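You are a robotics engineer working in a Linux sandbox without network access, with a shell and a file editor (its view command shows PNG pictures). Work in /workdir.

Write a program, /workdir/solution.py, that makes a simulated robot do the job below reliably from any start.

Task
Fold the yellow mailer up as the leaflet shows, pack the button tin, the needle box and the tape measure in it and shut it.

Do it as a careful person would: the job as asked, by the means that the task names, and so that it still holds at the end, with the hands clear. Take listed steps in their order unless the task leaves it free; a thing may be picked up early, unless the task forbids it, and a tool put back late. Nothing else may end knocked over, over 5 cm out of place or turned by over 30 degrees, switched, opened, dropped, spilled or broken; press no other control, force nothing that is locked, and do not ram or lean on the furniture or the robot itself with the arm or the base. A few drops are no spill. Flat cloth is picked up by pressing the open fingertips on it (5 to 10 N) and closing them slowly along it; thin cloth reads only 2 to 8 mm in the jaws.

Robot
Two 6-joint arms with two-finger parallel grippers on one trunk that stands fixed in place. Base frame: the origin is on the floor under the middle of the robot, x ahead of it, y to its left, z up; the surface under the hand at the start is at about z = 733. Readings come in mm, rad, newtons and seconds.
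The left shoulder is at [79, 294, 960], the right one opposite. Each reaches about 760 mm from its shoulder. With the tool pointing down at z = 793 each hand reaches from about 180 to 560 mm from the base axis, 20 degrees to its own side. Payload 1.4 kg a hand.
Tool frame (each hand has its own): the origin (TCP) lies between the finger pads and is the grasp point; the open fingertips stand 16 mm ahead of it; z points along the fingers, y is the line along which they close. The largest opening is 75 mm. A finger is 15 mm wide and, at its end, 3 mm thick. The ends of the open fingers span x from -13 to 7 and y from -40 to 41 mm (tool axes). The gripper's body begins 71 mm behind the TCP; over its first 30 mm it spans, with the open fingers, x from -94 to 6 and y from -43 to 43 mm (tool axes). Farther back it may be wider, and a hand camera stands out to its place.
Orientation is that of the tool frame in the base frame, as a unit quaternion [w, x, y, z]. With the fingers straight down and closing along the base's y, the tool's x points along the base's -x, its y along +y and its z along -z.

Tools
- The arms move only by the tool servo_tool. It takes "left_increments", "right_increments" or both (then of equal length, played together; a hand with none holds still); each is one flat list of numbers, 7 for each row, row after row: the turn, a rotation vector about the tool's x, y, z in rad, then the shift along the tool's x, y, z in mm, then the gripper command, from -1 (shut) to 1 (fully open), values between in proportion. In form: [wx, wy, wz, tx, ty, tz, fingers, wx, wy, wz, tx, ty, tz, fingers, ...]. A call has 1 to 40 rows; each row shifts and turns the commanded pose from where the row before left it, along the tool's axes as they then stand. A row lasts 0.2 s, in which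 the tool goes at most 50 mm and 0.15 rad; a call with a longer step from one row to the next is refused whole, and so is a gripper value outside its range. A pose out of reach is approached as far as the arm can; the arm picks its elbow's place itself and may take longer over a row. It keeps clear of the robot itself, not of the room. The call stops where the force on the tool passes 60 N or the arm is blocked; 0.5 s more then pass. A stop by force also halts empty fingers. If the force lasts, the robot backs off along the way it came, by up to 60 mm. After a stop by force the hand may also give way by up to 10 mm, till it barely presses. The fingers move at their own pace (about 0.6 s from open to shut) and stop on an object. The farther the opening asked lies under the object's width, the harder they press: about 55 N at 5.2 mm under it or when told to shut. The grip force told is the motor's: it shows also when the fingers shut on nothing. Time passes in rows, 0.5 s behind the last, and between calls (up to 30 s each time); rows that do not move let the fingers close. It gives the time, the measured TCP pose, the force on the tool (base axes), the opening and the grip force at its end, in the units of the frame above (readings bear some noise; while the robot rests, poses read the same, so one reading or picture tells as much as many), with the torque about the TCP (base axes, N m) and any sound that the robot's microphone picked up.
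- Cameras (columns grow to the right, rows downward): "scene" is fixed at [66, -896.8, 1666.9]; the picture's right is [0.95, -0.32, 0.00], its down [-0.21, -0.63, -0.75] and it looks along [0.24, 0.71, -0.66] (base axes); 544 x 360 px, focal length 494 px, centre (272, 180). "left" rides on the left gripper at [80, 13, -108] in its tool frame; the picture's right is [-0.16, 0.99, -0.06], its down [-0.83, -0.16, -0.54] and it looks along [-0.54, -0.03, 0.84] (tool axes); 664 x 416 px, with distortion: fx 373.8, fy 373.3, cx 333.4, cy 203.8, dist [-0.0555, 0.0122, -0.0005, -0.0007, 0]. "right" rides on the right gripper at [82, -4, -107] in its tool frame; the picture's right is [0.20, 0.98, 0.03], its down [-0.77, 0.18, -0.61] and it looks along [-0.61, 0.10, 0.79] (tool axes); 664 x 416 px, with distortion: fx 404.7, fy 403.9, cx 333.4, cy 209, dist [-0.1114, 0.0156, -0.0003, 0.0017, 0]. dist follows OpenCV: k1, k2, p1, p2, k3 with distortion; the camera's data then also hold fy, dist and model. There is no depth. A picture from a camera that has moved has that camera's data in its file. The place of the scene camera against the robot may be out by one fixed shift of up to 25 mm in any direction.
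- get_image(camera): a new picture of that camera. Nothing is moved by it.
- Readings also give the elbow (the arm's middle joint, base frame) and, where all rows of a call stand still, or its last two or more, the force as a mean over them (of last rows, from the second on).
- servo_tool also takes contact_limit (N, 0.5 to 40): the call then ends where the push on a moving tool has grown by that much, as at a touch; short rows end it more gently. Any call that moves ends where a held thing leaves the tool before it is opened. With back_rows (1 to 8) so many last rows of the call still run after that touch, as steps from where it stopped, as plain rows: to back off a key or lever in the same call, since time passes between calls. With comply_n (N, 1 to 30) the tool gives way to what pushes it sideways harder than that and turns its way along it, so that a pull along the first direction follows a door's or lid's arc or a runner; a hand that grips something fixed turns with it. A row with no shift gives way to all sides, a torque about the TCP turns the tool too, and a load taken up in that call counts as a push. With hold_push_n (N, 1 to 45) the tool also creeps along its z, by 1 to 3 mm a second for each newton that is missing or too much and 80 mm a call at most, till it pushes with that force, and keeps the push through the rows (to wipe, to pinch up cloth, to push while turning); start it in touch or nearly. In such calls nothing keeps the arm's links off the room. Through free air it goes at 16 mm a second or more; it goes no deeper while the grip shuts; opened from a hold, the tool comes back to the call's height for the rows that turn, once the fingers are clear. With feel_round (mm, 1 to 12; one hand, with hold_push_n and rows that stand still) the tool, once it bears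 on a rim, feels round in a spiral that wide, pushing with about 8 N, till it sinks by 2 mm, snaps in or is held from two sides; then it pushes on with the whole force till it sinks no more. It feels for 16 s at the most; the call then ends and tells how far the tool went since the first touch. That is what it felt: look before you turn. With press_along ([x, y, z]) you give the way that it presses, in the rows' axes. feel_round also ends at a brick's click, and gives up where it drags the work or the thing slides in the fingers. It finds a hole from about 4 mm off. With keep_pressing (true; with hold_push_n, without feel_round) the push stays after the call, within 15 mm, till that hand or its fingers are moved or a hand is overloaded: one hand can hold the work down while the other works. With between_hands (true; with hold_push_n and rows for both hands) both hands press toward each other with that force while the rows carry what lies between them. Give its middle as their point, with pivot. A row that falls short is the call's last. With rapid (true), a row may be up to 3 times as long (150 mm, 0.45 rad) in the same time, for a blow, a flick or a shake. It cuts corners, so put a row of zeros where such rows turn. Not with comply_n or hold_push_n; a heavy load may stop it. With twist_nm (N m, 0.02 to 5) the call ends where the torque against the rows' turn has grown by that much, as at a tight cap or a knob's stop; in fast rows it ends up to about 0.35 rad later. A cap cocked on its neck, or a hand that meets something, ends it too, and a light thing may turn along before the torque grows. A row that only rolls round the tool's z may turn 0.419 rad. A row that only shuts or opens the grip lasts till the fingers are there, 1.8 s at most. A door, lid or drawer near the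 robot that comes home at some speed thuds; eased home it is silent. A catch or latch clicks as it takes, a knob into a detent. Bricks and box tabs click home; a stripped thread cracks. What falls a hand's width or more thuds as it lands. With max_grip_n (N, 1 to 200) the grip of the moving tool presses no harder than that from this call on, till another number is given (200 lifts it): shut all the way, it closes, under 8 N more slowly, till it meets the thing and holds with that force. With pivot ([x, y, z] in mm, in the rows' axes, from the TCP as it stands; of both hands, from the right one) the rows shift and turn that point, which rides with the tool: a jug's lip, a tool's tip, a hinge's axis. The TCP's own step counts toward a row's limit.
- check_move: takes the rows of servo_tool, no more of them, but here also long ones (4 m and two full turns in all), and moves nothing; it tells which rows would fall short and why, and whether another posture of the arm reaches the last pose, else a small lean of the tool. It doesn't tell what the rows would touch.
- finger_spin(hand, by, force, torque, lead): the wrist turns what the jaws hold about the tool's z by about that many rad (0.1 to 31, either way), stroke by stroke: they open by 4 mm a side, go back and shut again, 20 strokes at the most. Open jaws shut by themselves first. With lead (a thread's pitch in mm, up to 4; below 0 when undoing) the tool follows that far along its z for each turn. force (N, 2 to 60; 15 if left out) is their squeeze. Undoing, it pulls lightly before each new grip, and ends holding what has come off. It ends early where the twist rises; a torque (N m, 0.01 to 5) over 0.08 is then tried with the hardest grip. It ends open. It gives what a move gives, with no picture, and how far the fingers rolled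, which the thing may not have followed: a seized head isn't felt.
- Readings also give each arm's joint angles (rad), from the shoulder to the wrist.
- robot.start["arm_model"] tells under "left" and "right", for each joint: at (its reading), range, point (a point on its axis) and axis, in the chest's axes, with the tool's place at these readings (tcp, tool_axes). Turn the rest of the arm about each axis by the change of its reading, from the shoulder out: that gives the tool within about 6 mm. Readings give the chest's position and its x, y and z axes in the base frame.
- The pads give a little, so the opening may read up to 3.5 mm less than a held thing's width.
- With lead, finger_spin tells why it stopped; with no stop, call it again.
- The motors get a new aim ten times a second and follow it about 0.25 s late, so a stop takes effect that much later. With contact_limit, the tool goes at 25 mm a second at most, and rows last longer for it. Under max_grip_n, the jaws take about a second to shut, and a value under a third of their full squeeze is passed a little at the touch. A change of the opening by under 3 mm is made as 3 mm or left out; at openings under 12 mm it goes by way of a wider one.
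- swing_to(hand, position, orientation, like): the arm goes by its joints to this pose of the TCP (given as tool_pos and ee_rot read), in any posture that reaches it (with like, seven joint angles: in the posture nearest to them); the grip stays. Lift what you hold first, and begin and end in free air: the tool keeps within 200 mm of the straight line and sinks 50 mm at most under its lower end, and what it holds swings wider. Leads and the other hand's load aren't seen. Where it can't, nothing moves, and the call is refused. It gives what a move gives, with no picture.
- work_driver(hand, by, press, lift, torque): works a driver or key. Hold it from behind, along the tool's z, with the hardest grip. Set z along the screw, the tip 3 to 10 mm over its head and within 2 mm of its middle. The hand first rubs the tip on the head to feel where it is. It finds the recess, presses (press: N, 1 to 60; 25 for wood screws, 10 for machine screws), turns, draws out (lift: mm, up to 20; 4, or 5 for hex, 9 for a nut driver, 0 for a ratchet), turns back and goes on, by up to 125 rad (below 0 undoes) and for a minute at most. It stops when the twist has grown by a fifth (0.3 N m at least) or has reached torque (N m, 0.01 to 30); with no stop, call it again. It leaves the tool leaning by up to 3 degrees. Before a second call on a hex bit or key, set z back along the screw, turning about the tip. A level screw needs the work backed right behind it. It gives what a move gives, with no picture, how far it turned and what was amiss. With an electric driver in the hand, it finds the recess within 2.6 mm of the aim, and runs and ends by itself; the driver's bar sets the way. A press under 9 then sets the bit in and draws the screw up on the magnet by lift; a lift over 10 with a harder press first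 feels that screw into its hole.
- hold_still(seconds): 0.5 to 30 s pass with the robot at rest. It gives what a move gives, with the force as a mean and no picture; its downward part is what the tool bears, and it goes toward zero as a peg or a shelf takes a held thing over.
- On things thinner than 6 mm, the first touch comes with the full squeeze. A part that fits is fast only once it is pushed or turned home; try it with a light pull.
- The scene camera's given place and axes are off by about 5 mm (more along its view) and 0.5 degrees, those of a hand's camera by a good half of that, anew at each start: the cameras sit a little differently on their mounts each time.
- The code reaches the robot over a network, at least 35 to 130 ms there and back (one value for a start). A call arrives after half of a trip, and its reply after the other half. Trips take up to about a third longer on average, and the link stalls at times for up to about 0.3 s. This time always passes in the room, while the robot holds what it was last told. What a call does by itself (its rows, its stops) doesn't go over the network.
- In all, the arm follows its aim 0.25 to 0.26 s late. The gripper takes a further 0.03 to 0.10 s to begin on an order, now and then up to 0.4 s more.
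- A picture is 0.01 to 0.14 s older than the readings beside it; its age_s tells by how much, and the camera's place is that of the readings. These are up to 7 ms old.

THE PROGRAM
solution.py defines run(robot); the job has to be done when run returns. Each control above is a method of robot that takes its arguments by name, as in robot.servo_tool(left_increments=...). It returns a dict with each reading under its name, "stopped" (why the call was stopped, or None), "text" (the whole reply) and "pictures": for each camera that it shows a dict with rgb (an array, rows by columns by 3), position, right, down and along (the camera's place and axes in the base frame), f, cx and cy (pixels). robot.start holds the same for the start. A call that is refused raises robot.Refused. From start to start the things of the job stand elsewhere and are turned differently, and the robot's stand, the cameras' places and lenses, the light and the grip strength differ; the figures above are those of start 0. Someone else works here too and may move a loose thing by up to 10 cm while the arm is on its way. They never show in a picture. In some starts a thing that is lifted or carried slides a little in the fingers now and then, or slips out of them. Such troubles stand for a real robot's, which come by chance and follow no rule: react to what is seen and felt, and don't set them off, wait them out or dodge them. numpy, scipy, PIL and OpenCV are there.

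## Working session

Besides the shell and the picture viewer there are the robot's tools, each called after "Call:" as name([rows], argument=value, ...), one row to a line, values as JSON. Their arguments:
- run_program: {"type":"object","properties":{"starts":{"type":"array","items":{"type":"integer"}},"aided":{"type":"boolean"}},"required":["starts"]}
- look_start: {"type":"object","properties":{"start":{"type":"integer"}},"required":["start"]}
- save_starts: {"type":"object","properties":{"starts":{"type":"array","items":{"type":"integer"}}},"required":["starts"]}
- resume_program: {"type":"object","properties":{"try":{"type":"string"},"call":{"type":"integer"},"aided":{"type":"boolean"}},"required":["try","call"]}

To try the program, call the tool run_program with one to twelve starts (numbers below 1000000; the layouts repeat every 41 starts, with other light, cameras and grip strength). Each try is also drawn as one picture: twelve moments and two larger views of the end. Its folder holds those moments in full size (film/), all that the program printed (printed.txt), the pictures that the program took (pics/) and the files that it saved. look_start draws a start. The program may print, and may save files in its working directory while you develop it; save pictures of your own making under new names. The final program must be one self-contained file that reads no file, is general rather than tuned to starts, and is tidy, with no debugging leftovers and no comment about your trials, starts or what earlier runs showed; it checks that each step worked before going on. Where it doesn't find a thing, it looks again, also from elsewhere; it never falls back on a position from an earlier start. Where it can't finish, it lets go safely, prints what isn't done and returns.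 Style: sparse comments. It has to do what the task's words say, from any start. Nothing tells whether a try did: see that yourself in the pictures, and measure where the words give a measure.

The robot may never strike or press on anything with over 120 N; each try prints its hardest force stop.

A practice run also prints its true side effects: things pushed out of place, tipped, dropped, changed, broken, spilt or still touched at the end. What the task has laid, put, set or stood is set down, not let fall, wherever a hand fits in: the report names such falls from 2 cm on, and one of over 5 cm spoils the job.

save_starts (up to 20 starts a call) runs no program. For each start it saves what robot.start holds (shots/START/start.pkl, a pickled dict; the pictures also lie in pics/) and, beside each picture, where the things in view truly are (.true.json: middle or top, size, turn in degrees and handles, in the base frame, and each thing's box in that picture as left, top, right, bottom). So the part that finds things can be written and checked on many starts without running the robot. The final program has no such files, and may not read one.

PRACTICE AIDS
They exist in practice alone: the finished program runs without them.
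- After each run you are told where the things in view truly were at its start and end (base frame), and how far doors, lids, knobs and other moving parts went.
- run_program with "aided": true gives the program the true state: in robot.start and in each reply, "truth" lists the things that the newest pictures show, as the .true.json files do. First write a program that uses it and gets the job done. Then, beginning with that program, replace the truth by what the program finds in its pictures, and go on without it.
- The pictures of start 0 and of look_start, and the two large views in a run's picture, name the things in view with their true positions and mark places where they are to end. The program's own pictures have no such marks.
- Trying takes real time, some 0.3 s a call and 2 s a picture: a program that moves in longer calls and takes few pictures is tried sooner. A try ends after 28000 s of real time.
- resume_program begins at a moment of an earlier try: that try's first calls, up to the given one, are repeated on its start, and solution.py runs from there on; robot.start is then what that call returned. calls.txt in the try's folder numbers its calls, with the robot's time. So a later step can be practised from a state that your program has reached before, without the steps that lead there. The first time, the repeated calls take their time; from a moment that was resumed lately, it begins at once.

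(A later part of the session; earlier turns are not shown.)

```bash
cd /workdir && cat src/kin.py src/cam.py src/arm.py src/box.py src/rig.py
```

```text
import copy
from collections import namedtuple
from contextlib import suppress

import cv2
import numpy as np
from scipy.optimize import least_squares
from scipy.spatial.transform import Rotation as Rot

HANDS = ('left', 'right')
SIDE = {'left': 1.0, 'right': -1.0}
DOWN = np.diag([-1.0, 1.0, -1.0])
LOW = np.array([-2.583, -1.536, 0.035, -1.536, 0.035, -2.059])
HIGH = np.array([3.019, 2.059, 3.054, 1.536, 3.107, 2.059])
FLANGE = np.array([[0.0, 0, 1], [0, 1, 0], [-1, 0, 0]])
FORE, FORE_LEAN = np.hypot(245, 60), np.arctan2(60, 245)


def vec(*a):
    return np.array(a, float)


def unit(v):
    return np.asarray(v, float) / np.linalg.norm(v)


def rx(deg):
    c, s = np.cos(np.radians(deg)), np.sin(np.radians(deg))
    return np.array([[1, 0, 0], [0, c, -s], [0, s, c]])


def ry(deg):
    c, s = np.cos(np.radians(deg)), np.sin(np.radians(deg))
    return np.array([[c, 0, s], [0, 1, 0], [-s, 0, c]])


def rz(deg):
    c, s = np.cos(np.radians(deg)), np.sin(np.radians(deg))
    return np.array([[c, -s, 0], [s, c, 0], [0, 0, 1]])


def turn(w):
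    return cv2.Rodrigues(np.asarray(w, float))[0]


def turn_of(R):
    return Rot.from_matrix(R).as_rotvec()


def from_quat(q):
    return Rot.from_quat([q[1], q[2], q[3], q[0]]).as_matrix()


def chain(hand, q):
    """Points on the six joint axes, the axes, and the tool's place and axes."""
    s, d = SIDE[hand], np.degrees(q)
    R0 = rz(-s * d[0])
    p0 = vec(60, 300 * s, 960)
    p1 = p0 + 20 * R0[:, 0]
    R1 = R0 @ ry(d[1])
    p2 = p1 + 264 * R1[:, 2]
    R2 = R1 @ ry(d[2] - 90)
    p3 = p2 + R2 @ vec(245, 0, 60)
    R3 = R2 @ ry(d[3])
    p4 = p3 + 74 * R3[:, 0]
    R4 = R3 @ rz(s * (d[4] - 90))
    R = R4 @ rx(-s * d[5]) @ FLANGE
    axes = [vec(0, 0, -s), R0[:, 1], R0[:, 1], R0[:, 1], s * R3[:, 2], -s * R4[:, 0]]
    return np.array([p0, p1, p2, p3, p4, p4]), np.array(axes), p4 + R @ vec(44, 0, 166.3), R


def solve_arm(hand, p, R):
    """Joint angles for a tool pose, and the room (rad) left to the nearest limit."""
    s = SIDE[hand]
    w = p - R @ vec(44, 0, 166.3) - vec(60, 300 * s, 960)
    yaw = np.arctan2(w[1], w[0])
    L = rz(-np.degrees(yaw)) @ R
    side, pitch = np.arcsin(np.clip(L[1, 2], -1, 1)), np.arctan2(-L[2, 2], L[0, 2])
    X = (ry(np.degrees(pitch)) @ rz(np.degrees(side))).T @ L @ FLANGE.T
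    r, z = np.hypot(w[0], w[1]) - 20 - 74 * np.cos(pitch), w[2] + 74 * np.sin(pitch)
    span = np.hypot(r, z)
    bend = np.arccos(np.clip((span ** 2 - 264 ** 2 - FORE ** 2) / (2 * 264 * FORE), -1, 1))
    q1 = np.arctan2(r, z) - np.arctan2(FORE * np.sin(bend), 264 + FORE * np.cos(bend))
    q2 = bend + FORE_LEAN
    q = vec(-s * yaw, q1, q2, pitch - q1 - q2 + np.pi / 2, np.pi / 2 + s * side,
            -s * np.arctan2(X[2, 1], X[1, 1]))
    return q, min((q - LOW).min(), (HIGH - q).min(), (264 + FORE - span) / 100)


class View:
    """A picture with its lens; p and R (columns right, down, along) are the camera's pose as told."""

    def __init__(self, pic, tint=(0.5, 1.0)):
        self.rgb = np.ascontiguousarray(pic['rgb'], np.uint8)
        self.h, self.w = self.rgb.shape[:2]
        self.f = vec(pic['f'], pic.get('fy', pic['f']))
        self.c = vec(pic['cx'] - 0.5, pic['cy'] - 0.5)
        self.dist = np.array(pic.get('dist', [0] * 5), float)
        self.p = np.array(pic['position'], float)
        self.R = Rot.from_matrix(np.array([pic['right'], pic['down'], pic['along']]).T).as_matrix()
        self.smooth = cv2.GaussianBlur(self.rgb.astype('f4'), (0, 0), 0.7)
        r, g, b = cv2.split(cv2.GaussianBlur(self.smooth, (0, 0), 0.8))
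        self.card = ((b < (tint[0] + 0.2) * g - 8) & (g < 1.25 * tint[1] * r) & (g > 0.5 * tint[1] * r)).astype('f4')
        self.warm = np.maximum(self.card, (b < (0.55 + 0.45 * tint[0] * tint[1]) * r - 4) & (g < 1.3 * tint[1] * r))
        self.free = np.ones((self.h, self.w), 'f4')
        self.hide([])

    def hide(self, solids):
        """Leaves out what these convex solids cover."""
        for corners in solids:
            X = (corners - self.p) @ self.R
            X = X[X[:, 2] > 20]
            if len(X) > 2:
                hull = cv2.convexHull(self.pixels(X)[0].astype('i4'))
                cv2.fillPoly(self.free, [hull], 0)
                cv2.polylines(self.free, [hull], True, 0, 12)
        other = (self.smooth.max(2) > 45) & (self.warm == 0)
        self.votes = cv2.resize((self.card - other) * self.free, None, fx=0.5, fy=0.5)

    def nudged(self, d):
        """The same picture from a camera shifted (mm) and turned (deg) in its own axes."""
        other = copy.copy(self)
        other.p, other.R = self.p + self.R @ d[:3], self.R @ turn(np.radians(d[3:]))
        return other

    def project(self, X):
        return self.pixels((X - self.p) @ self.R)

    def pixels(self, X):
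        """Pixels of points in the camera's axes, and whether they lie in the picture."""
        z = np.maximum(X[..., 2], 1.0)
        x, y = X[..., 0] / z, X[..., 1] / z
        k1, k2, p1, p2, k3 = self.dist
        r2 = np.minimum(x * x + y * y, 2.0)
        k = 1 + r2 * (k1 + r2 * (k2 + r2 * k3))
        uv = np.stack([x * k + 2 * p1 * x * y + p2 * (r2 + 2 * x * x),
                       y * k + p1 * (r2 + 2 * y * y) + 2 * p2 * x * y], -1) * self.f + self.c
        seen = (X[..., 2] > 20) & (r2 < 2) & (uv > 2).all(-1) & (uv < vec(self.w, self.h) - 3).all(-1)
        return uv, seen

    def rays(self, uv):
        K = np.array([[self.f[0], 0, self.c[0]], [0, self.f[1], self.c[1]], [0, 0, 1]])
        stop = (cv2.TERM_CRITERIA_COUNT, 20, 0)
        xy = cv2.undistortPointsIter(np.asarray(uv, float).reshape(-1, 1, 2), K, self.dist, None, None, stop)
        return np.c_[xy[:, 0], np.ones(len(xy))]


# Expected size of an arm's reading errors: joint zeros, gains and sags (deg), link lengths,
# base shift and lean, tool shift, camera shift and lean.
ERRORS = np.r_[[2.5] * 6, [0.6] * 6, [0.5] * 6, [1.5] * 3, [8] * 3, [0.8] * 3, [1] * 3, [3] * 3, [0.4] * 3]
DRAG = np.radians([0.11, 0.45, 0.42, 0.28, 0.26, 0.26])
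STIFFNESS = vec(78, 78, 78, 10.5, 10.5, 10) * 1000
FLEX = vec(0.25, 0.08, 0.08, 0.07, 0.07, 0.12)


class Arm:
    """Relates what an arm's motors read to where its tool truly is."""

    def __init__(self, hand):
        self.hand = hand
        self.errors = np.zeros(len(ERRORS))

    def terms(self, q):
        P, A, _, R = chain(self.hand, q)
        spots = np.array([(P[1] + P[2]) / 2, (P[2] + P[3]) / 2, (P[3] + P[4]) / 2,
                          P[4] + 30 * R[:, 2], P[4] + 80 * R[:, 2]])
        weight = vec(13.7, 9.8, 4.4, 3.9, 6.9) / 1000
        lever = np.array([weight[max(j - 1, 0):] @ (spots[max(j - 1, 0):] - P[j]) for j in range(6)])
        load = (lever[:, 0] * A[:, 1] - lever[:, 1] * A[:, 0]) / vec(1, 8, 6, 1, 1, 1)
        return np.array([np.ones(6), q - vec(0.6, 0.7, 1.5, 0.7, 1.57, 0), load - vec(0, 0.8, 0.8, 0, 0, 0)])

    def true(self, q, errors=None, terms=None):
        e = self.errors if errors is None else errors
        terms = self.terms(q) if terms is None else terms
        P, _, p, R = chain(self.hand, q + np.radians((e[:18].reshape(3, 6) * terms).sum(0)))
        p = p + (e[18:21] / vec(264, FORE, 74)) @ (P[2:5] - P[1:4]) + R @ e[27:30]
        B = turn(np.radians(e[24:27]))
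        return B @ (p - vec(400, 0, 750)) + vec(400, 0, 750) + e[21:24], B @ R

    def joints(self, p, R):
        """The readings at which the tool truly has this pose, and the room to the limits."""
        a, A = p, R
        for _ in range(3):
            b, B = self.true(solve_arm(self.hand, a, A)[0])
            a, A = a + p - b, R @ B.T @ A
        return solve_arm(self.hand, a, A)

    def camera(self, q, mount, errors=None, terms=None):
        e = self.errors if errors is None else errors
        p, R = self.true(q, e, terms)
        return p + R @ (mount[0] + e[30:33]), R @ turn(np.radians(e[33:])) @ mount[1]

    def solids(self, q, gap):
        """Corners of convex solids around the fingers, the hand, its camera and the links."""
        p, R = self.true(q)
        finger = np.array([(x, gap / 2 + y, z) for z, back, thick in ((16, -6, 3), (-32, -50, 20), (-58, -92, 27))
                           for x in (6, back) for y in (0, thick)])
        cube = np.array([(x, y, z) for x in (-1, 1) for y in (-1, 1) for z in (-1, 1)])
        parts = [finger, finger * (1, -1, 1), cube * (50, 70, 20) + (-44, 0, -79), cube * 15 + (88, 0, -122)]
        P = chain(self.hand, q)[0]
        ends = [*P[1:5], p + R @ vec(-44, 0, -110)]
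        ball = np.r_[np.eye(3), -np.eye(3), cube / 3 ** 0.5]
        return [part @ R.T + p for part in parts] + [np.r_[a + 48 * ball, b + 44 * ball] for a, b in zip(ends, ends[1:])]


def pattern():
    """The mailer's panels: parent, direction away from the crease, the crease's distance, outline."""
    def whole(*half):
        return [*half, *[(-x, y) for x, y in half[::-1]]]

    panels = {
        'base': (None, (0, 0), 0, whole((98.3, -59), (98.3, 59))),
        'front': ('base', (0, -1), 59, whole((4, -103.8), (8.5, -107.5), (10.5, -113.5), (95, -113.5), (95, -59))),
        'back': ('base', (0, 1), 59, whole((95, 59), (95, 114))),
        'lid': ('back', (0, 1), 114, whole((87, 114), (87, 228.7))),
        'tuck': ('lid', (0, 1), 228.7, whole((82, 228.7), (82, 257), (79.3, 267), (72, 274.3), (62, 277)))}
    ear = [(95, 62.3), (145.7, 62.3), (149, 66), (149, 95.7), (123.7, 109.7), (95, 111.7)]
    side = {
        'outer': ('base', 98.3, [(98.3, -60), (153.3, -60), (153.3, 60), (98.3, 60)]),
        'top': ('outer', 153.3, [(153.3, -56), (160.1, -56), (160.1, 56), (153.3, 56)]),
        'inner': ('top', 160.1, [(160.1, -55.7), (211.7, -53), (211.7, 53), (160.1, 55.7)]),
        'back ear': ('back', 95, ear),
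        'front ear': ('front', 95, [(x, -y) for x, y in ear[::-1]]),
        'wing': ('lid', 87, [(87, 116.7), (95, 118), (105, 124.3), (116.7, 138.3), (132, 165), (132, 205.7),
                             (87, 221.4)])}
    for hand, s in (('right', 1), ('left', -1)):
        for name, (parent, crease, outline) in side.items():
            panels[hand + ' ' + name] = (parent if parent in panels else hand + ' ' + parent, (s, 0), crease,
                                         [(s * x, y) for x, y in outline[::s]])
    return {k: (parent, vec(*u, 0), crease, np.c_[outline, np.zeros(len(outline))])
            for k, (parent, u, crease, outline) in panels.items()}


PANELS = pattern()
CREASES = [k for k in PANELS if k != 'base']
UP = vec(0, 0, 1)


def fold(angles):
    """For each panel the axes and shift that take its flat points into the mailer's frame."""
    out = {'base': (np.eye(3), vec(0, 0, 1.5))}
    for k in CREASES:
        parent, u, crease, _ = PANELS[k]
        R, t = out[parent]
        H = turn(np.radians(angles.get(k, 0.0)) * vec(u[1], -u[0], 0))
        out[k] = R @ H, t + crease * R @ (u - H @ u)
    return out


TIP = vec(0, 0, 16)


class Trouble(Exception):
    pass


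class Pose:
    """Where a hand's fingertips (midway between them) are, its axes, its opening and the force it exerts."""

    def __init__(self, p, R, gap=0.0, push=(0, 0, 0)):
        self.p, self.R, self.gap, self.push = np.array(p, float), R, float(gap), np.array(push, float)

    def moved(self, d=(0, 0, 0), gap=None, push=(0, 0, 0)):
        return Pose(self.p + d, self.R, self.gap if gap is None else gap, push)

    def toward(self, other, t):
        return Pose(self.p + t * (other.p - self.p), self.R @ turn(t * turn_of(self.R.T @ other.R)),
                    self.gap + t * (other.gap - self.gap), self.push + t * (other.push - self.push))


def stance(camera, toward=0.0, tilt=0.0):
    """Tool axes: upright with the camera at this bearing, then tilted to point toward a bearing."""
    return rz(toward) @ ry(-tilt) @ rz(camera + 180 - toward) @ DOWN


class Rig:
    """Moves both hands through true poses."""

    def __init__(self, robot):
        self.robot, self.last = robot, robot.start
        self.arm = {h: Arm(h) for h in HANDS}
        self.sent, self.aim, self.q, self.lead = {h: self.read(h) for h in HANDS}, {}, {}, {}
        self.clicks, self.carried = 0, {}
        for h in HANDS:
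            self.adopt(h, self.last[h + '_opening'])

    def read(self, h):
        return np.array(self.last[h + '_tool_pos']), from_quat(self.last[h + '_ee_rot'])

    def angles(self, h):
        """The joint angles, with the flex under load that the motors don't see."""
        q = solve_arm(h, *self.read(h))[0]
        return q - FLEX * (solve_arm(h, *self.sent[h])[0] - self.lead[h] - q)

    def at(self, h):
        p, R = self.arm[h].true(self.angles(h))
        return Pose(p + R @ TIP, R, self.last[h + '_opening'])

    def holds(self):
        return all(self.last[h + '_opening'] > 0.75 * width for h, width in self.carried.items())

    def adopt(self, h, gap):
        self.lead[h] = np.zeros(6)
        self.q[h], self.aim[h] = self.angles(h), self.at(h).moved(gap=gap)

    def rebase(self, h):
        p, R = self.arm[h].true(self.q[h])
        self.aim[h] = Pose(p + R @ TIP, R, self.aim[h].gap)

    def joints(self, h, pose):
        return self.arm[h].joints(pose.p - pose.R @ TIP, pose.R)

    def reaches(self, h, *poses):
        """Whether the arm takes these poses with room to spare, clear of the robot's chest."""
        for pose in poses:
            q, room = self.joints(h, pose)
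            if room < 0.1:
                return False
            solids = self.arm[h].solids(q, pose.gap)
            corners = np.concatenate(solids[:2] + solids[3:4] + solids[-2:])
            if ((corners[:, 0] < 166) & (corners[:, 2] < 915)).any():
                return False
        return True

    def command(self, h, pose):
        q, room = self.joints(h, pose)
        if room < 0.005:
            raise Trouble('the %s hand cannot reach %s' % (h, pose.p.round()))
        # The command leads each joint by its friction.
        lead = self.lead[h]
        self.lead[h] = np.clip(lead + 3 * (q - self.q[h]), np.minimum(lead, -DRAG), np.maximum(lead, DRAG))
        self.lead[h] += (np.clip(self.lead[h], -DRAG, DRAG) - self.lead[h]) * np.minimum(1, 10 * abs(q - self.q[h]))
        P, A, p, R = chain(h, q)
        wind = np.cross(A, p + R @ TIP - P) @ pose.push / STIFFNESS
        self.aim[h], self.q[h] = pose, q
        return Pose(*chain(h, q + self.lead[h] + wind)[2:], pose.gap)

    def row(self, h, pose):
        p0, R0 = self.sent[h]
        self.sent[h] = pose.p, pose.R
        return [*turn_of(R0.T @ pose.R), *(R0.T @ (pose.p - p0)), np.clip(pose.gap / 37.5 - 1, -1, 1)]

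    def paced(self, orders):
        """The same orders, with steps put in where they lie more than a row apart."""
        steps = {h: [Pose(*self.sent[h])] for h in orders}
        for poses in zip(*orders.values()):
            legs = {h: (steps[h][-1], pose) for h, pose in zip(orders, poses)}
            n = int(max(max(np.linalg.norm(b.p - a.p) / 48, np.linalg.norm(turn_of(a.R.T @ b.R)) / 0.145)
                        for a, b in legs.values())) + 1
            for h, (a, b) in legs.items():
                steps[h] += [a.toward(b, (k + 1) / n).moved(gap=b.gap) for k in range(n)]
        return {h: poses[1:] for h, poses in steps.items()}

    def send(self, orders, options):
        """Plays the first of these orders; gives those that are left."""
        orders, sent, done = self.paced(orders), dict(self.sent), 40
        rows = {h + '_increments': [float(x) for pose in poses[:done] for x in self.row(h, pose)]
                for h, poses in orders.items()}
        try:
            self.hear(self.robot.servo_tool(**rows, **options))
        except self.robot.Refused as why:
            self.sent = sent
            raise Trouble(str(why))
        stopped = self.last['stopped']
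        if stopped or 'short' in self.last['text']:
            self.sent = {h: self.read(h) for h in HANDS}
            if not self.holds() or 'left the tool' not in str(stopped):
                raise Trouble('a move was cut short: %s' % stopped)
            # A stop also takes the push off the hand that holds the work.
            done = int(stopped.split('row')[1].split()[0])
            count = max(map(len, orders.values()))
            orders = {h: orders.get(h, [Pose(*sent[h], self.aim[h].gap)] * count) for h in HANDS}
            orders = {h: poses + poses[-1:] for h, poses in orders.items()}
        return {h: poses[done:] for h, poses in orders.items()}

    def play(self, paths, **options):
        gaps = {h: self.aim[h].gap for h in HANDS}
        try:
            orders = {h: [self.command(h, pose) for pose in path] for h, path in paths.items()}
            while all(orders.values()):
                orders = self.send(orders, options)
        except Trouble:
            for h in HANDS:
                self.adopt(h, gaps[h] and self.last[h + '_opening'])
            raise

    def hear(self, reply):
        self.last = reply
        self.clicks += reply['text'].count('click')

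    def wait(self, seconds):
        self.hear(self.robot.hold_still(seconds=seconds))

    def go(self, ways, speed=120.0, rest=0, **options):
        """Takes each named hand through its poses, in step with the other."""
        ways = {h: [w] if isinstance(w, Pose) else list(w) for h, w in ways.items()}
        paths = {h: [self.aim[h]] for h in ways}
        for i in range(max(map(len, ways.values()))):
            legs = {h: (paths[h][-1], w[min(i, len(w) - 1)]) for h, w in ways.items()}
            n = max(max(np.linalg.norm(b.p - a.p) / (0.2 * speed), np.linalg.norm(turn_of(a.R.T @ b.R)) / 0.125,
                        abs(b.gap - a.gap) / 25, np.linalg.norm(b.push - a.push) / 4, 1) for a, b in legs.values())
            n = int(np.ceil(n - 1e-6))
            for h, (a, b) in legs.items():
                paths[h] += [a.toward(b, (k + 1) / n) for k in range(n)]
        self.play({h: p[1:] + p[-1:] * rest for h, p in paths.items()}, **options)

    def detour(self, h, goal):
        """Poses on the way along which the joints turn evenly to a goal."""
        end = self.joints(h, goal)[0]
        tools = map(self.arm[h].true, np.linspace(self.q[h], end, 2 + int(5 * abs(end - self.q[h]).max()))[1:-1])
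        return [Pose(p + R @ TIP, R, goal.gap) for p, R in tools] + [goal]

    def settle(self, *hands, within=0.8):
        """Trims the commands of hands in free air till they stand where they should."""
        for _ in range(4):
            off = [h for h in hands if np.linalg.norm(self.at(h).p - self.aim[h].p) > within]
            if not off:
                return
            for h in off:
                self.lead[h] = np.clip(self.lead[h] + self.q[h] - self.angles(h), -3 * DRAG, 3 * DRAG)
            self.play({h: [self.aim[h]] for h in off})

    def give(self, h, pose):
        """The matrix that tells how far (mm) the fingertips yield to a force."""
        P, A, p, R = chain(h, self.joints(h, pose)[0])
        levers = np.cross(A, p + R @ TIP - P)
        return levers.T / STIFFNESS @ levers

    def bear(self, h, steps, force=0.0, most=12.0, speed=70.0):
        """Follows (pose, way) steps against a resistance, pushing along each way as hard as it takes."""
        for i, (pose, way) in enumerate(steps + steps[-1:] * 4):
            self.go({h: pose.moved(push=pose.push + force * way)}, speed)
            lag = (pose.p - self.at(h).p) @ way
            if i >= len(steps) - 1 and (abs(lag) < 1.2 or force >= most):
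                break
            force = np.clip(force + lag / (way @ self.give(h, pose) @ way), 0, most)
        return force

    def follow(self, h, poses, most=11.0):
        """Keeps the fingertips to these poses, whichever way a light load pushes them."""
        push = self.aim[h].push
        for i, pose in enumerate(poses + poses[-1:] * 2):
            self.go({h: pose.moved(push=push)}, 40)
            lag = pose.p - self.at(h).p
            if i >= len(poses) - 1 and np.linalg.norm(lag) < 2:
                break
            push = push + np.linalg.solve(self.give(h, pose) + 0.5 * np.eye(3), lag)
            push *= most / max(most, np.linalg.norm(push))
```

```bash
cd /workdir && cat src/track.py src/sight.py src/table.py
```

```text
def survey_pattern():
    """A raster that tells the panels at each millimetre of the blank, and points along all their edges."""
    raster, rows = np.zeros((600, 600), np.int32), []
    outlines = [o[:, :2].astype('f4') for *_, o in PANELS.values()]
    for i, o in enumerate(outlines):
        inside = cv2.fillPoly(np.zeros((600, 600), 'u1'), [np.round(o + 300).astype('i4')], 1)
        raster |= cv2.dilate(inside, np.ones((3, 3))).astype('i4') << i
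    slot = np.array([(-2.2, -12.15), (-2.2, 12.15), (2.2, 12.15), (2.2, -12.15)])
    for i, o in [*enumerate(outlines), *[(0, slot + (x, y)) for x in (-91.5, 91.5) for y in (-30.85, 30.85)]]:
        for a, b in zip(o, np.roll(o, -1, 0)):
            n, (tx, ty) = int(np.linalg.norm(b - a) / 4), unit(b - a)
            for x, y in a + np.outer(np.arange(n) + 0.5, b - a) / max(n, 1):
                beyond = [j for j, other in enumerate(outlines)
                          if j != i and cv2.pointPolygonTest(other, (x + ty / 2, y - tx / 2), False) > 0]
                if not (abs(x) > 211 and 18 < abs(y) < 44):
                    rows.append((x, y, 0, ty, -tx, 0, i, (beyond + [i])[0]))
    rows = np.array(rows)
    return raster, rows[:, :3], rows[:, 3:6], rows[:, 6].astype(int), rows[:, 7].astype(int)


RASTER, EDGE, OUTWARD, OWNER, BEYOND = survey_pattern()
PLACE = ('x', 'y', 'yaw')
Fit = namedtuple('Fit', 'state views cover met share')


def origin(state):
    return vec(state['x'], state['y'], state['z'])


def frames(state):
    """The axes and shifts of all panels in the base frame."""
    R, t = map(np.array, zip(*fold(state).values()))
    M = rz(state['yaw'])
    return M @ R, t @ M.T + origin(state)


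def carry(panels, owner, points):
    return np.einsum('nij,nj->ni', panels[0][owner], points) + panels[1][owner]


def shown_edges(view, panels):
    """The edge points that a view shows: flat place, panel, pixel, normal and kind.
    The kind is 0 on the outline, 1 for a cut edge before card and 2 where card borders on card."""
    R, t = panels
    eye = np.einsum('kji,kj->ki', R, view.p - t)
    ray = eye[OWNER] - EDGE
    reach = np.linalg.norm(ray, axis=1)
    across, face, crease = (ray * OUTWARD).sum(1), np.sign(ray[:, 2]), OWNER != BEYOND
    round_off = (abs(ray[:, 2:]) * OUTWARD - np.outer(across * face, UP)) / np.hypot(across, ray[:, 2])[:, None]
    flat = EDGE + 1.5 * np.where(crease[:, None], round_off, np.outer(face, UP))
    X = carry(panels, OWNER, flat)
    uv, ok = view.project(X)
    ok &= (abs(ray[:, 2]) > 0.06 * reach) & ~(crease & (face * eye[BEYOND, 2] > 0))
    local = (X[None] - t[:, None]) @ R
    share = eye[:, None, 2] / (eye[:, None, 2] - local[..., 2] + 1e-9)
    cell = np.clip(eye[:, None, :2] + share[..., None] * (local - eye[:, None])[..., :2] + 300.5, 0, 599).astype(int)
    k = np.arange(len(R))[:, None]
    hit = (RASTER[cell[..., 1], cell[..., 0]] >> k & 1 > 0) & (k != OWNER) & (k != BEYOND) & (share > 0)
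    ok &= ~(hit & (share < 1 - 1 / reach)).any(0)
    along = view.project(carry(panels, OWNER, flat + np.cross(UP, OUTWARD)))[0] - uv
    length = np.linalg.norm(along, axis=1) + 1e-9
    ok &= length * reach > 0.3 * view.f[0]
    normal = along[:, ::-1] * (-1, 1) * (face / length)[:, None]
    kind = np.where(hit.any(0), 1 + (crease | (across < 0.3 * reach)), (OWNER == 0) & ~crease)
    return flat[ok], OWNER[ok], uv[ok], normal[ok], kind[ok]


def edge_strength(view, uv, normal, kind, radius):
    """How much each pixel along the normals looks like the card's edge."""
    steps = np.arange(-radius - 3, radius + 3.1, 0.5)
    grid = (uv[:, None] + normal[:, None] * steps[:, None]).astype('f4')
    rgb, card, free = (cv2.remap(layer, grid, None, cv2.INTER_LINEAR) for layer in (view.smooth, view.warm, view.free))
    jump = rgb[:, 4:-8] - rgb[:, 8:-4]
    fits = ((jump[..., 0] > jump[..., 2]) | (kind == 2)[:, None]) * (1 - 0.85 * (kind == 0)[:, None] * card[:, 12:])
    clear = np.minimum(free[:, :-12], free[:, 12:]) > 0.99
    return np.linalg.norm(jump, axis=2) / (rgb[:, :-12, 0] + 60) * fits * clear * card[:, :-12], steps[6:-6]


def silhouette(view, panels):
    uv = np.round(view.project(carry(panels, OWNER, EDGE))[0] * 8 - 4).clip(-3e4, 3e4).astype('i4')
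    mask = np.zeros(view.votes.shape, 'u1')
    for outline in np.split(uv, np.flatnonzero(np.diff(OWNER)) + 1)[:-1]:
        cv2.fillPoly(mask, [outline], 1, shift=4)
    return mask > 0


def likeness(views, state, slack):
    """Grows with the card that the model covers and with its edges that are met within slack pixels."""
    panels, total = frames(state), 0.0
    for view in views:
        total += view.votes[silhouette(view, panels)].sum() / 15
        if slack:
            _, _, uv, normal, kind = shown_edges(view, panels)
            if len(uv):
                strength, steps = edge_strength(view, uv, normal, kind, slack)
                met = (np.minimum(strength / 0.12, 1) * (1 - 0.5 * (steps / slack) ** 2)).max(1)
                total += (met - 0.35 * view.free[uv[:, 1].astype(int), uv[:, 0].astype(int)]).sum()
    return total


def climb(score, x, steps):
    """Hill climbing along each axis, with ever shorter steps."""
    x, best = np.array(x, float), score(x)
    for step in steps:
        for _ in range(12):
            trials = [x + sign * step * axis for axis in np.eye(len(x)) for sign in (1, -1)]
            values = [score(trial) for trial in trials]
            if max(values) <= best:
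                break
            x, best = trials[np.argmax(values)], max(values)
    return x


def search(views, state, ranges):
    """Tries the named creases through their ranges, all together and then one by one."""
    trials = [{**state, **{name: low + t * (high - low) for name, (low, high) in ranges.items()}}
              for t in np.linspace(0, 1, 25 * (len(ranges) > 1))]
    state = max([dict(state)] + trials, key=lambda trial: likeness(views, trial, 5))
    for _ in range(min(len(ranges), 2)):
        for name, (low, high) in ranges.items():
            state[name] = max(np.arange(low, high + 0.1, 2.5), key=lambda a: likeness(views, {**state, name: a}, 5))
    return state


def refine(views, state, spread, wobble=(0.7, 0.25), radii=(10, 7, 5, 3, 2.5, 2.5)):
    """Fits the named values and the cameras' poses to the edges; gives them with their covariance."""
    names = list(spread)
    prior = np.r_[list(spread.values()), np.tile(np.repeat(wobble, 3), len(views))]
    x = np.zeros(len(prior))

    def unpack(x):
        moved = {**state, **{k: state[k] + d for k, d in zip(names, x)}}
        return moved, [view.nudged(d) for view, d in zip(views, x[len(names):].reshape(-1, 6))]

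    def misses(x):
        moved, cameras = unpack(x)
        panels = frames(moved)
        return np.concatenate([((cameras[i].project(carry(panels, owner, flat))[0] - goal) * normal).sum(1)
                               for i, flat, owner, goal, normal in found] + [[]])

    for radius in radii:
        moved, cameras = unpack(x)
        found, expected = [], 1
        for i, view in enumerate(cameras):
            flat, owner, uv, normal, kind = shown_edges(view, frames(moved))
            if len(uv):
                strength, steps = edge_strength(view, uv, normal, kind, radius)
                peak = (np.sqrt(strength) * np.exp(-0.5 * (steps / radius) ** 2))[:, 1:-1]
                peak = (peak * (strength[:, 1:-1] >= np.maximum(strength[:, 2:], strength[:, :-2]))).argmax(1) + 1
                a, b, c = (strength[np.arange(len(uv)), peak + d] for d in (-1, 0, 1))
                ok = (b > 0.05) & (b >= np.maximum(a, c))
                goal = uv + normal * (steps[peak] + 0.25 * (c - a) / (2 * b - a - c + 1e-6))[:, None]
                found.append((i, flat[ok], owner[ok], goal[ok], normal[ok]))
                expected += view.free[uv[:, 1].astype(int), uv[:, 0].astype(int)].sum()
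        miss = misses(x)
        J = np.array([(misses(x + 0.02 * axis) - miss) / 0.02 for axis in np.eye(len(x))]).T
        step = np.zeros(len(x))
        for scale in radius * vec(1, 0.6, 0.4, 0.3, 0.3):
            weight = 0.5 / (1 + ((miss + J @ step) / scale) ** 2) ** 2
            cover = np.linalg.inv((J.T * weight) @ J + np.diag(prior ** -2.0))
            step = -cover @ ((J.T * weight) @ miss + x / prior ** 2)
        x = x + step
    met = (abs(miss + J @ step) < 1.5).sum()
    return Fit(*unpack(x), cover, met, met / expected)


GRID = np.stack(np.meshgrid(np.arange(0, 1000, 4.0), np.arange(-700, 700, 4.0), 0.0, indexing='ij'), -1)[:, :, 0]


def from_above(view, layer, z):
    """A layer of a picture laid out on the grid at height z; zero where it isn't seen."""
    uv, seen = view.project(GRID + z * UP)
    return cv2.remap(layer.astype('f4') * view.free, uv.astype('f4'), None, cv2.INTER_LINEAR) * seen


def footprint(state):
    R, t = frames(state)
    cells = np.zeros(GRID.shape[:2], 'u1')
    for k, (*_, outline) in enumerate(PANELS.values()):
        cv2.fillPoly(cells, [np.round((outline @ R[k].T + t[k] - GRID[0, 0])[:, 1::-1] / 4).astype('i4')], 1)
    return cells


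def find_blank(views, box):
    votes = sum(from_above(view, 2 * view.card - 1, box['z']) for view in views).clip(-1, 1)
    votes = cv2.copyMakeBorder(votes, 75, 75, 75, 75, cv2.BORDER_CONSTANT)
    best = []
    for yaw in range(-270, 90, 5):
        stamp = footprint({**box, 'x': 300, 'y': -400, 'yaw': yaw})[:151, :151].astype('f4')
        _, score, _, (j, i) = cv2.minMaxLoc(cv2.matchTemplate(votes, stamp, cv2.TM_CCORR))
        best.append((score / stamp.sum(), {**box, 'x': GRID[i, j, 0], 'y': GRID[i, j, 1], 'yaw': yaw}))
    return max(best, key=lambda b: b[0])


def fingertips(view):
    """Where the ends of the open fingers seem to lie in the tool's axes."""
    tips = []
    for side in (-39, 39):
        Y, Z = np.meshgrid(side + np.arange(-14, 14, 0.1), np.arange(30, 0, -0.1))
        uv = view.pixels((np.stack([np.full(Y.shape, 6), Y, Z], -1) - view.mount[0]) @ view.mount[1])[0]
        patch = cv2.remap(view.rgb.max(2).astype('f4'), uv.astype('f4'), None, cv2.INTER_LINEAR)
        dark = patch < (np.percentile(patch[-60:], 5) + np.median(patch)) / 2 + 1
        _, labels, stats, _ = cv2.connectedComponentsWithStats(dark.astype('u1'))
        finger = labels == 1 + stats[1:, 4].argmax()
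        row = np.argmax(finger.sum(1) >= 15)
        tips.append((6, np.average(Y[row:row + 20], weights=finger[row:row + 20] + 1e-9), Z[row, 0]))
    return tips


class Sight:
    """The hands' cameras. Pictures of the flat blank tell by how much the arms' readings are off."""

    def __init__(self, rig):
        self.rig = rig
        self.tints, self.tips = {h: [] for h in HANDS}, {h: [] for h in HANDS}
        self.fixes, self.places = [], []

    def view(self, h):
        rig = self.rig
        view = View(rig.robot.get_image(camera=h)['pictures'][h], np.median(self.tints[h] or [(0.5, 1.0)], 0))
        p, R = rig.read(h)
        view.hand, view.q, view.mount = h, rig.angles(h), (R.T @ (view.p - p), R.T @ view.R)
        for k in HANDS:
            solids = rig.arm[k].solids(rig.angles(k), rig.last[k + '_opening'])
            self.placed(view).hide(solids[:3] if k == h else solids)
        if rig.last[h + '_opening'] > 74.5:
            self.tips[h].append(fingertips(view))
        return view

    def placed(self, view):
        view.p, view.R = self.rig.arm[view.hand].camera(view.q, view.mount)
        return view

    def fix(self, view, blank):
        """Finds where a picture was taken against the flat blank."""
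        nudge = climb(lambda d: likeness([view.nudged(d * (5, 5, 5, 1, 1, 1))], blank, 0), np.zeros(6), (3, 1, 0.4))
        fit = refine([view.nudged(nudge * (5, 5, 5, 1, 1, 1))], blank, {}, (25, 4), (14, 10, 7, 5, 3, 2.5, 2.5))
        if fit.met < 60 or fit.share < 0.7:
            return False
        seen, M = fit.views[0], rz(blank['yaw'])
        noise = fit.cover + np.diag(np.repeat((0.4, 0.12), 3) ** 2)
        self.fixes.append((view.hand, view.q, view.mount, self.rig.arm[view.hand].terms(view.q), len(self.places) - 1,
                           M.T @ (seen.p - origin(blank)), M.T @ seen.R, np.linalg.inv(np.linalg.cholesky(noise))))
        r, g, b = np.median(view.smooth[::2, ::2][silhouette(seen, frames(blank)) & (view.votes != 0)], 0)
        self.tints[view.hand].append((b / g, g / r))
        return True

    def calibrate(self, blank):
        """Fits both arms' errors and the blank's places to all fixes; gives the newest place."""
        arms, n = self.rig.arm, len(ERRORS)
        tips = {h: np.median(self.tips[h], 0) for h in HANDS}

        def misses(x):
            errors, places, out, mounts = dict(zip(HANDS, (x[:n], x[n:2 * n]))), x[2 * n + 1:].reshape(-1, 3), [], {}
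            for h, q, mounts[h], terms, k, p, R, whiten in self.fixes:
                (a, A), M = arms[h].camera(q, mounts[h], errors[h], terms), rz(places[k, 2])
                D = A.T @ M @ R
                miss = whiten @ np.r_[A.T @ (M @ p + (*places[k, :2], x[2 * n]) - a),
                                      np.degrees((D - D.T)[(2, 0, 1), (1, 2, 0)]) / 2]
                out.append(miss / (1 + miss @ miss / 30) ** 0.25)
            for h, (c, _) in mounts.items():
                lean, shift = turn(np.radians(errors[h][33:])), errors[h][30:33]
                out += [1000 * (unit(lean @ (tip - c)) - unit(vec(6, y, 16) - c - shift))
                        for tip, y in zip(tips[h], (-39.5, 38.5))]
            return np.concatenate([*out, x[:2 * n] / np.tile(ERRORS, 2), (x[2 * n:] - first[2 * n:]) / 50])

        first = np.r_[arms['left'].errors, arms['right'].errors, blank['z'], np.ravel(self.places)]
        x = least_squares(misses, first, method='lm', ftol=1e-3).x
        good = np.linalg.norm(misses(x)[:6 * len(self.fixes)].reshape(-1, 6), axis=1) < 6.5
        self.fixes = [fix for fix, ok in zip(self.fixes, good) if ok]
        for h, errors in zip(HANDS, (x[:n], x[n:2 * n])):
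            arms[h].errors = errors
            self.rig.rebase(h)
        self.places = list(x[2 * n + 1:].reshape(-1, 3))
        blank = {**blank, 'z': x[2 * n], **dict(zip(PLACE, self.places[-1]))}
        return blank if good.all() else self.calibrate(blank)

    def study(self, views, blank):
        """Takes in pictures of the blank at one place; gives that place, or None if too few of them agree."""
        before = list(self.fixes)
        self.places.append([blank[k] for k in PLACE])
        for _ in range(2):
            self.fixes = list(before)
            count = sum(self.fix(self.placed(view), blank) for view in views)
            blank = self.calibrate(blank)
        kept = [fix[0] for fix in self.fixes if fix[4] == len(self.places) - 1]
        if len(kept) > 0.8 * count and all(kept.count(h) >= 3 for h in HANDS):
            return blank
        self.fixes = before
        self.calibrate(blank)


THINGS = {'needle box': (40, 17, 20), 'button tin': (26, 26, 23.5), 'tape measure': (25, 25, 19.5)}
Tones = namedtuple('Tones', 'bare red white green')


class Thing:
    def __init__(self, name, p, yaw=0.0):
        self.name, self.p, self.yaw, self.scale = name, p, yaw, 1.0
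        self.half, self.height = vec(*THINGS[name][:2], 0), THINGS[name][2]
        self.round = self.half[0] == self.half[1]

    def outline(self, margin=0.0):
        corners = [rz(a)[0] for a in range(0, 360, 20)] if self.round else [(1, 1, 0), (-1, 1, 0), (-1, -1, 0), (1, -1, 0)]
        return (np.array(corners) * (self.scale * self.half + margin)) @ rz(self.yaw).T + self.p

    def distance(self, points):
        flat = abs((points - self.p) @ rz(self.yaw))[..., :2]
        return np.linalg.norm(flat, axis=-1) - self.half[0] if self.round else (flat - self.half[:2]).max(-1)


def tones(view, z):
    """Sorts the pixels by how their colour differs from the table's."""
    uv, seen = view.project(GRID[80:155:2, ::2] + z * UP)
    col, row = uv[seen].astype(int).T
    level = np.log(cv2.GaussianBlur(view.smooth, (0, 0), 1) + 12)
    table = level[row, col][(view.free[row, col] > 0) & (view.card[row, col] == 0)]
    r, g, b = cv2.split(level - np.median(table if len(table) > 30 else level[view.votes.repeat(2, 0).repeat(2, 1) < 0], 0))
    warm, light = r - g, (r + g + b) / 3
    white = (light > 0.3) & (g - b < 0.42) & (warm < 0.5) & (r - b > 0.15)
    return Tones((r - b < 0.17) & (abs(g - b) < 0.17) & (abs(light + 0.15) < 0.65), warm > 0.5 + 0.4 * np.maximum(g - b, 0),
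                 white, (g - b > 0.22) & (warm < 0.08))


def blur(layer, kernel):
    return cv2.filter2D(layer, -1, (kernel / kernel.sum()).astype('f4'), borderType=cv2.BORDER_CONSTANT)


def stamp(thing, margin):
    corners = np.round(((thing.outline(margin) - thing.p)[:, 1::-1] / 4 + 16) * 16).astype('i4')
    return cv2.fillPoly(np.zeros((33, 33)), [corners], 1, shift=4)


def plan_view(views, layers, z):
    """Lays layers of several pictures out on the grid; near pictures count most."""
    weights = [from_above(v, v.free, z) * (300 / np.linalg.norm(GRID + z * UP - v.p, axis=2)) ** 6 for v in views]
    return [sum(from_above(v, layer, z) * w for v, layer, w in zip(views, same, weights)) / (sum(weights) + 1e-4)
            for same in zip(*layers)]


def find_things(views, z, where=True):
    """For each thing, how well the likeliest of the given cells fits it, and the thing there."""
    _, red, white, green = plan_view(views, [tones(v, z) for v in views], z + 20)
    near = where & (np.hypot(GRID[..., 0] - 60, abs(GRID[..., 1]) - 300) < 740)
    found = {}
    for name in THINGS:
        for yaw in range(0, 180, 12 if name == 'needle box' else 180):
            thing = Thing(name, np.zeros(3), yaw)
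            body, ring = stamp(thing, -3), stamp(thing, 16) - stamp(thing, 7)
            if name == 'button tin':
                score = np.minimum(blur(red + white, body), 2 * blur(red, body)) - 1.5 * blur(red, ring)
            elif name == 'tape measure':
                score = (np.minimum(blur(red + white - 2 * green, body), 1.4 * blur(white, body)) - 1.5 * blur(white, ring)
                         + np.minimum(blur(red, stamp(thing, -15)) - 0.25, 0))
            else:
                score = (1.2 * blur(white + green - 2 * red, body) - blur(white + green / 2, ring)
                         + 5 * (np.minimum(blur(green, stamp(thing, 3)), 0.08) + np.minimum(blur(white, body), 0.1) - 0.18))
            cell = np.unravel_index(np.where(near, score, -9).argmax(), score.shape)
            if name not in found or score[cell] > found[name][0]:
                found[name] = score[cell], Thing(name, GRID[cell] + z * UP, yaw)
    return found


def fit_thing(views, masks, thing):
    """Lays the thing's outline on what the masks mark; gives it, and the share of it that is marked."""
    def shaped(d):
        other = copy.copy(thing)
        other.p, other.yaw = thing.p + (*d[:2], 0), thing.yaw + 2 * d[2]
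        other.scale = np.clip(1 + d[3] / 60, 0.88, 1.12)
        return other

    def marks(d):
        foot, out = shaped(d).outline(), []
        for view, mask in zip(views, masks):
            uv, seen = view.project(np.r_[foot, foot + thing.height * UP])
            if seen.any():
                hull = cv2.convexHull(np.round(uv * 16).astype('i4'))
                inside = cv2.fillPoly(np.zeros(mask.shape, 'u1'), [hull], 1, shift=4) > 0
                out.append(mask[inside & (view.free > 0)])
        return np.concatenate(out + [[0]])

    best = climb(lambda d: (marks(d) - 0.6).sum(), np.zeros(4), (5, 2, 0.7))
    return shaped(best), marks(best).mean()


class Table:
    """The front edge of the table, and how far each place lies from what stands on it besides the job's things."""

    def __init__(self, views, blank, things):
        layers = [(tones(v, blank['z']).bare, v.card, v.free) for v in views]
        bare, card, seen = plan_view(views, layers, blank['z'])
        own = cv2.dilate(footprint(blank), np.ones((7, 7)))
        for thing in things:
            own |= np.linalg.norm((GRID - thing.p)[..., :2], axis=2) < thing.half[0] + 25
        votes = np.where(own, 0.02, 2 * bare - seen - 0.05)[:110, 75:275]
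        x, y = GRID[:110, 75:275, 0], GRID[:110, 75:275, 1]
        self.front, self.skew = max(((a, b) for a in range(120, 400, 4) for b in np.arange(-0.3, 0.3, 0.015)),
                                    key=lambda line: votes[x > line[0] + line[1] * y].sum())
        taken = (bare < 0.4 * seen) & (own == 0) & (self.depth(GRID) > 60)
        taken = cv2.morphologyEx(taken.astype('u1'), cv2.MORPH_OPEN, np.ones((5, 5)))
        self.distance = 4 * cv2.distanceTransform(1 - taken, cv2.DIST_L2, 5)

    def depth(self, p):
        return p[..., 0] - self.front - self.skew * p[..., 1]

    def room(self, points):
        cells = np.clip(np.round((points - GRID[0, 0])[..., :2] / 4).astype(int), 0, np.array(GRID.shape[:2]) - 1)
        return self.distance[cells[..., 0], cells[..., 1]].min()
```

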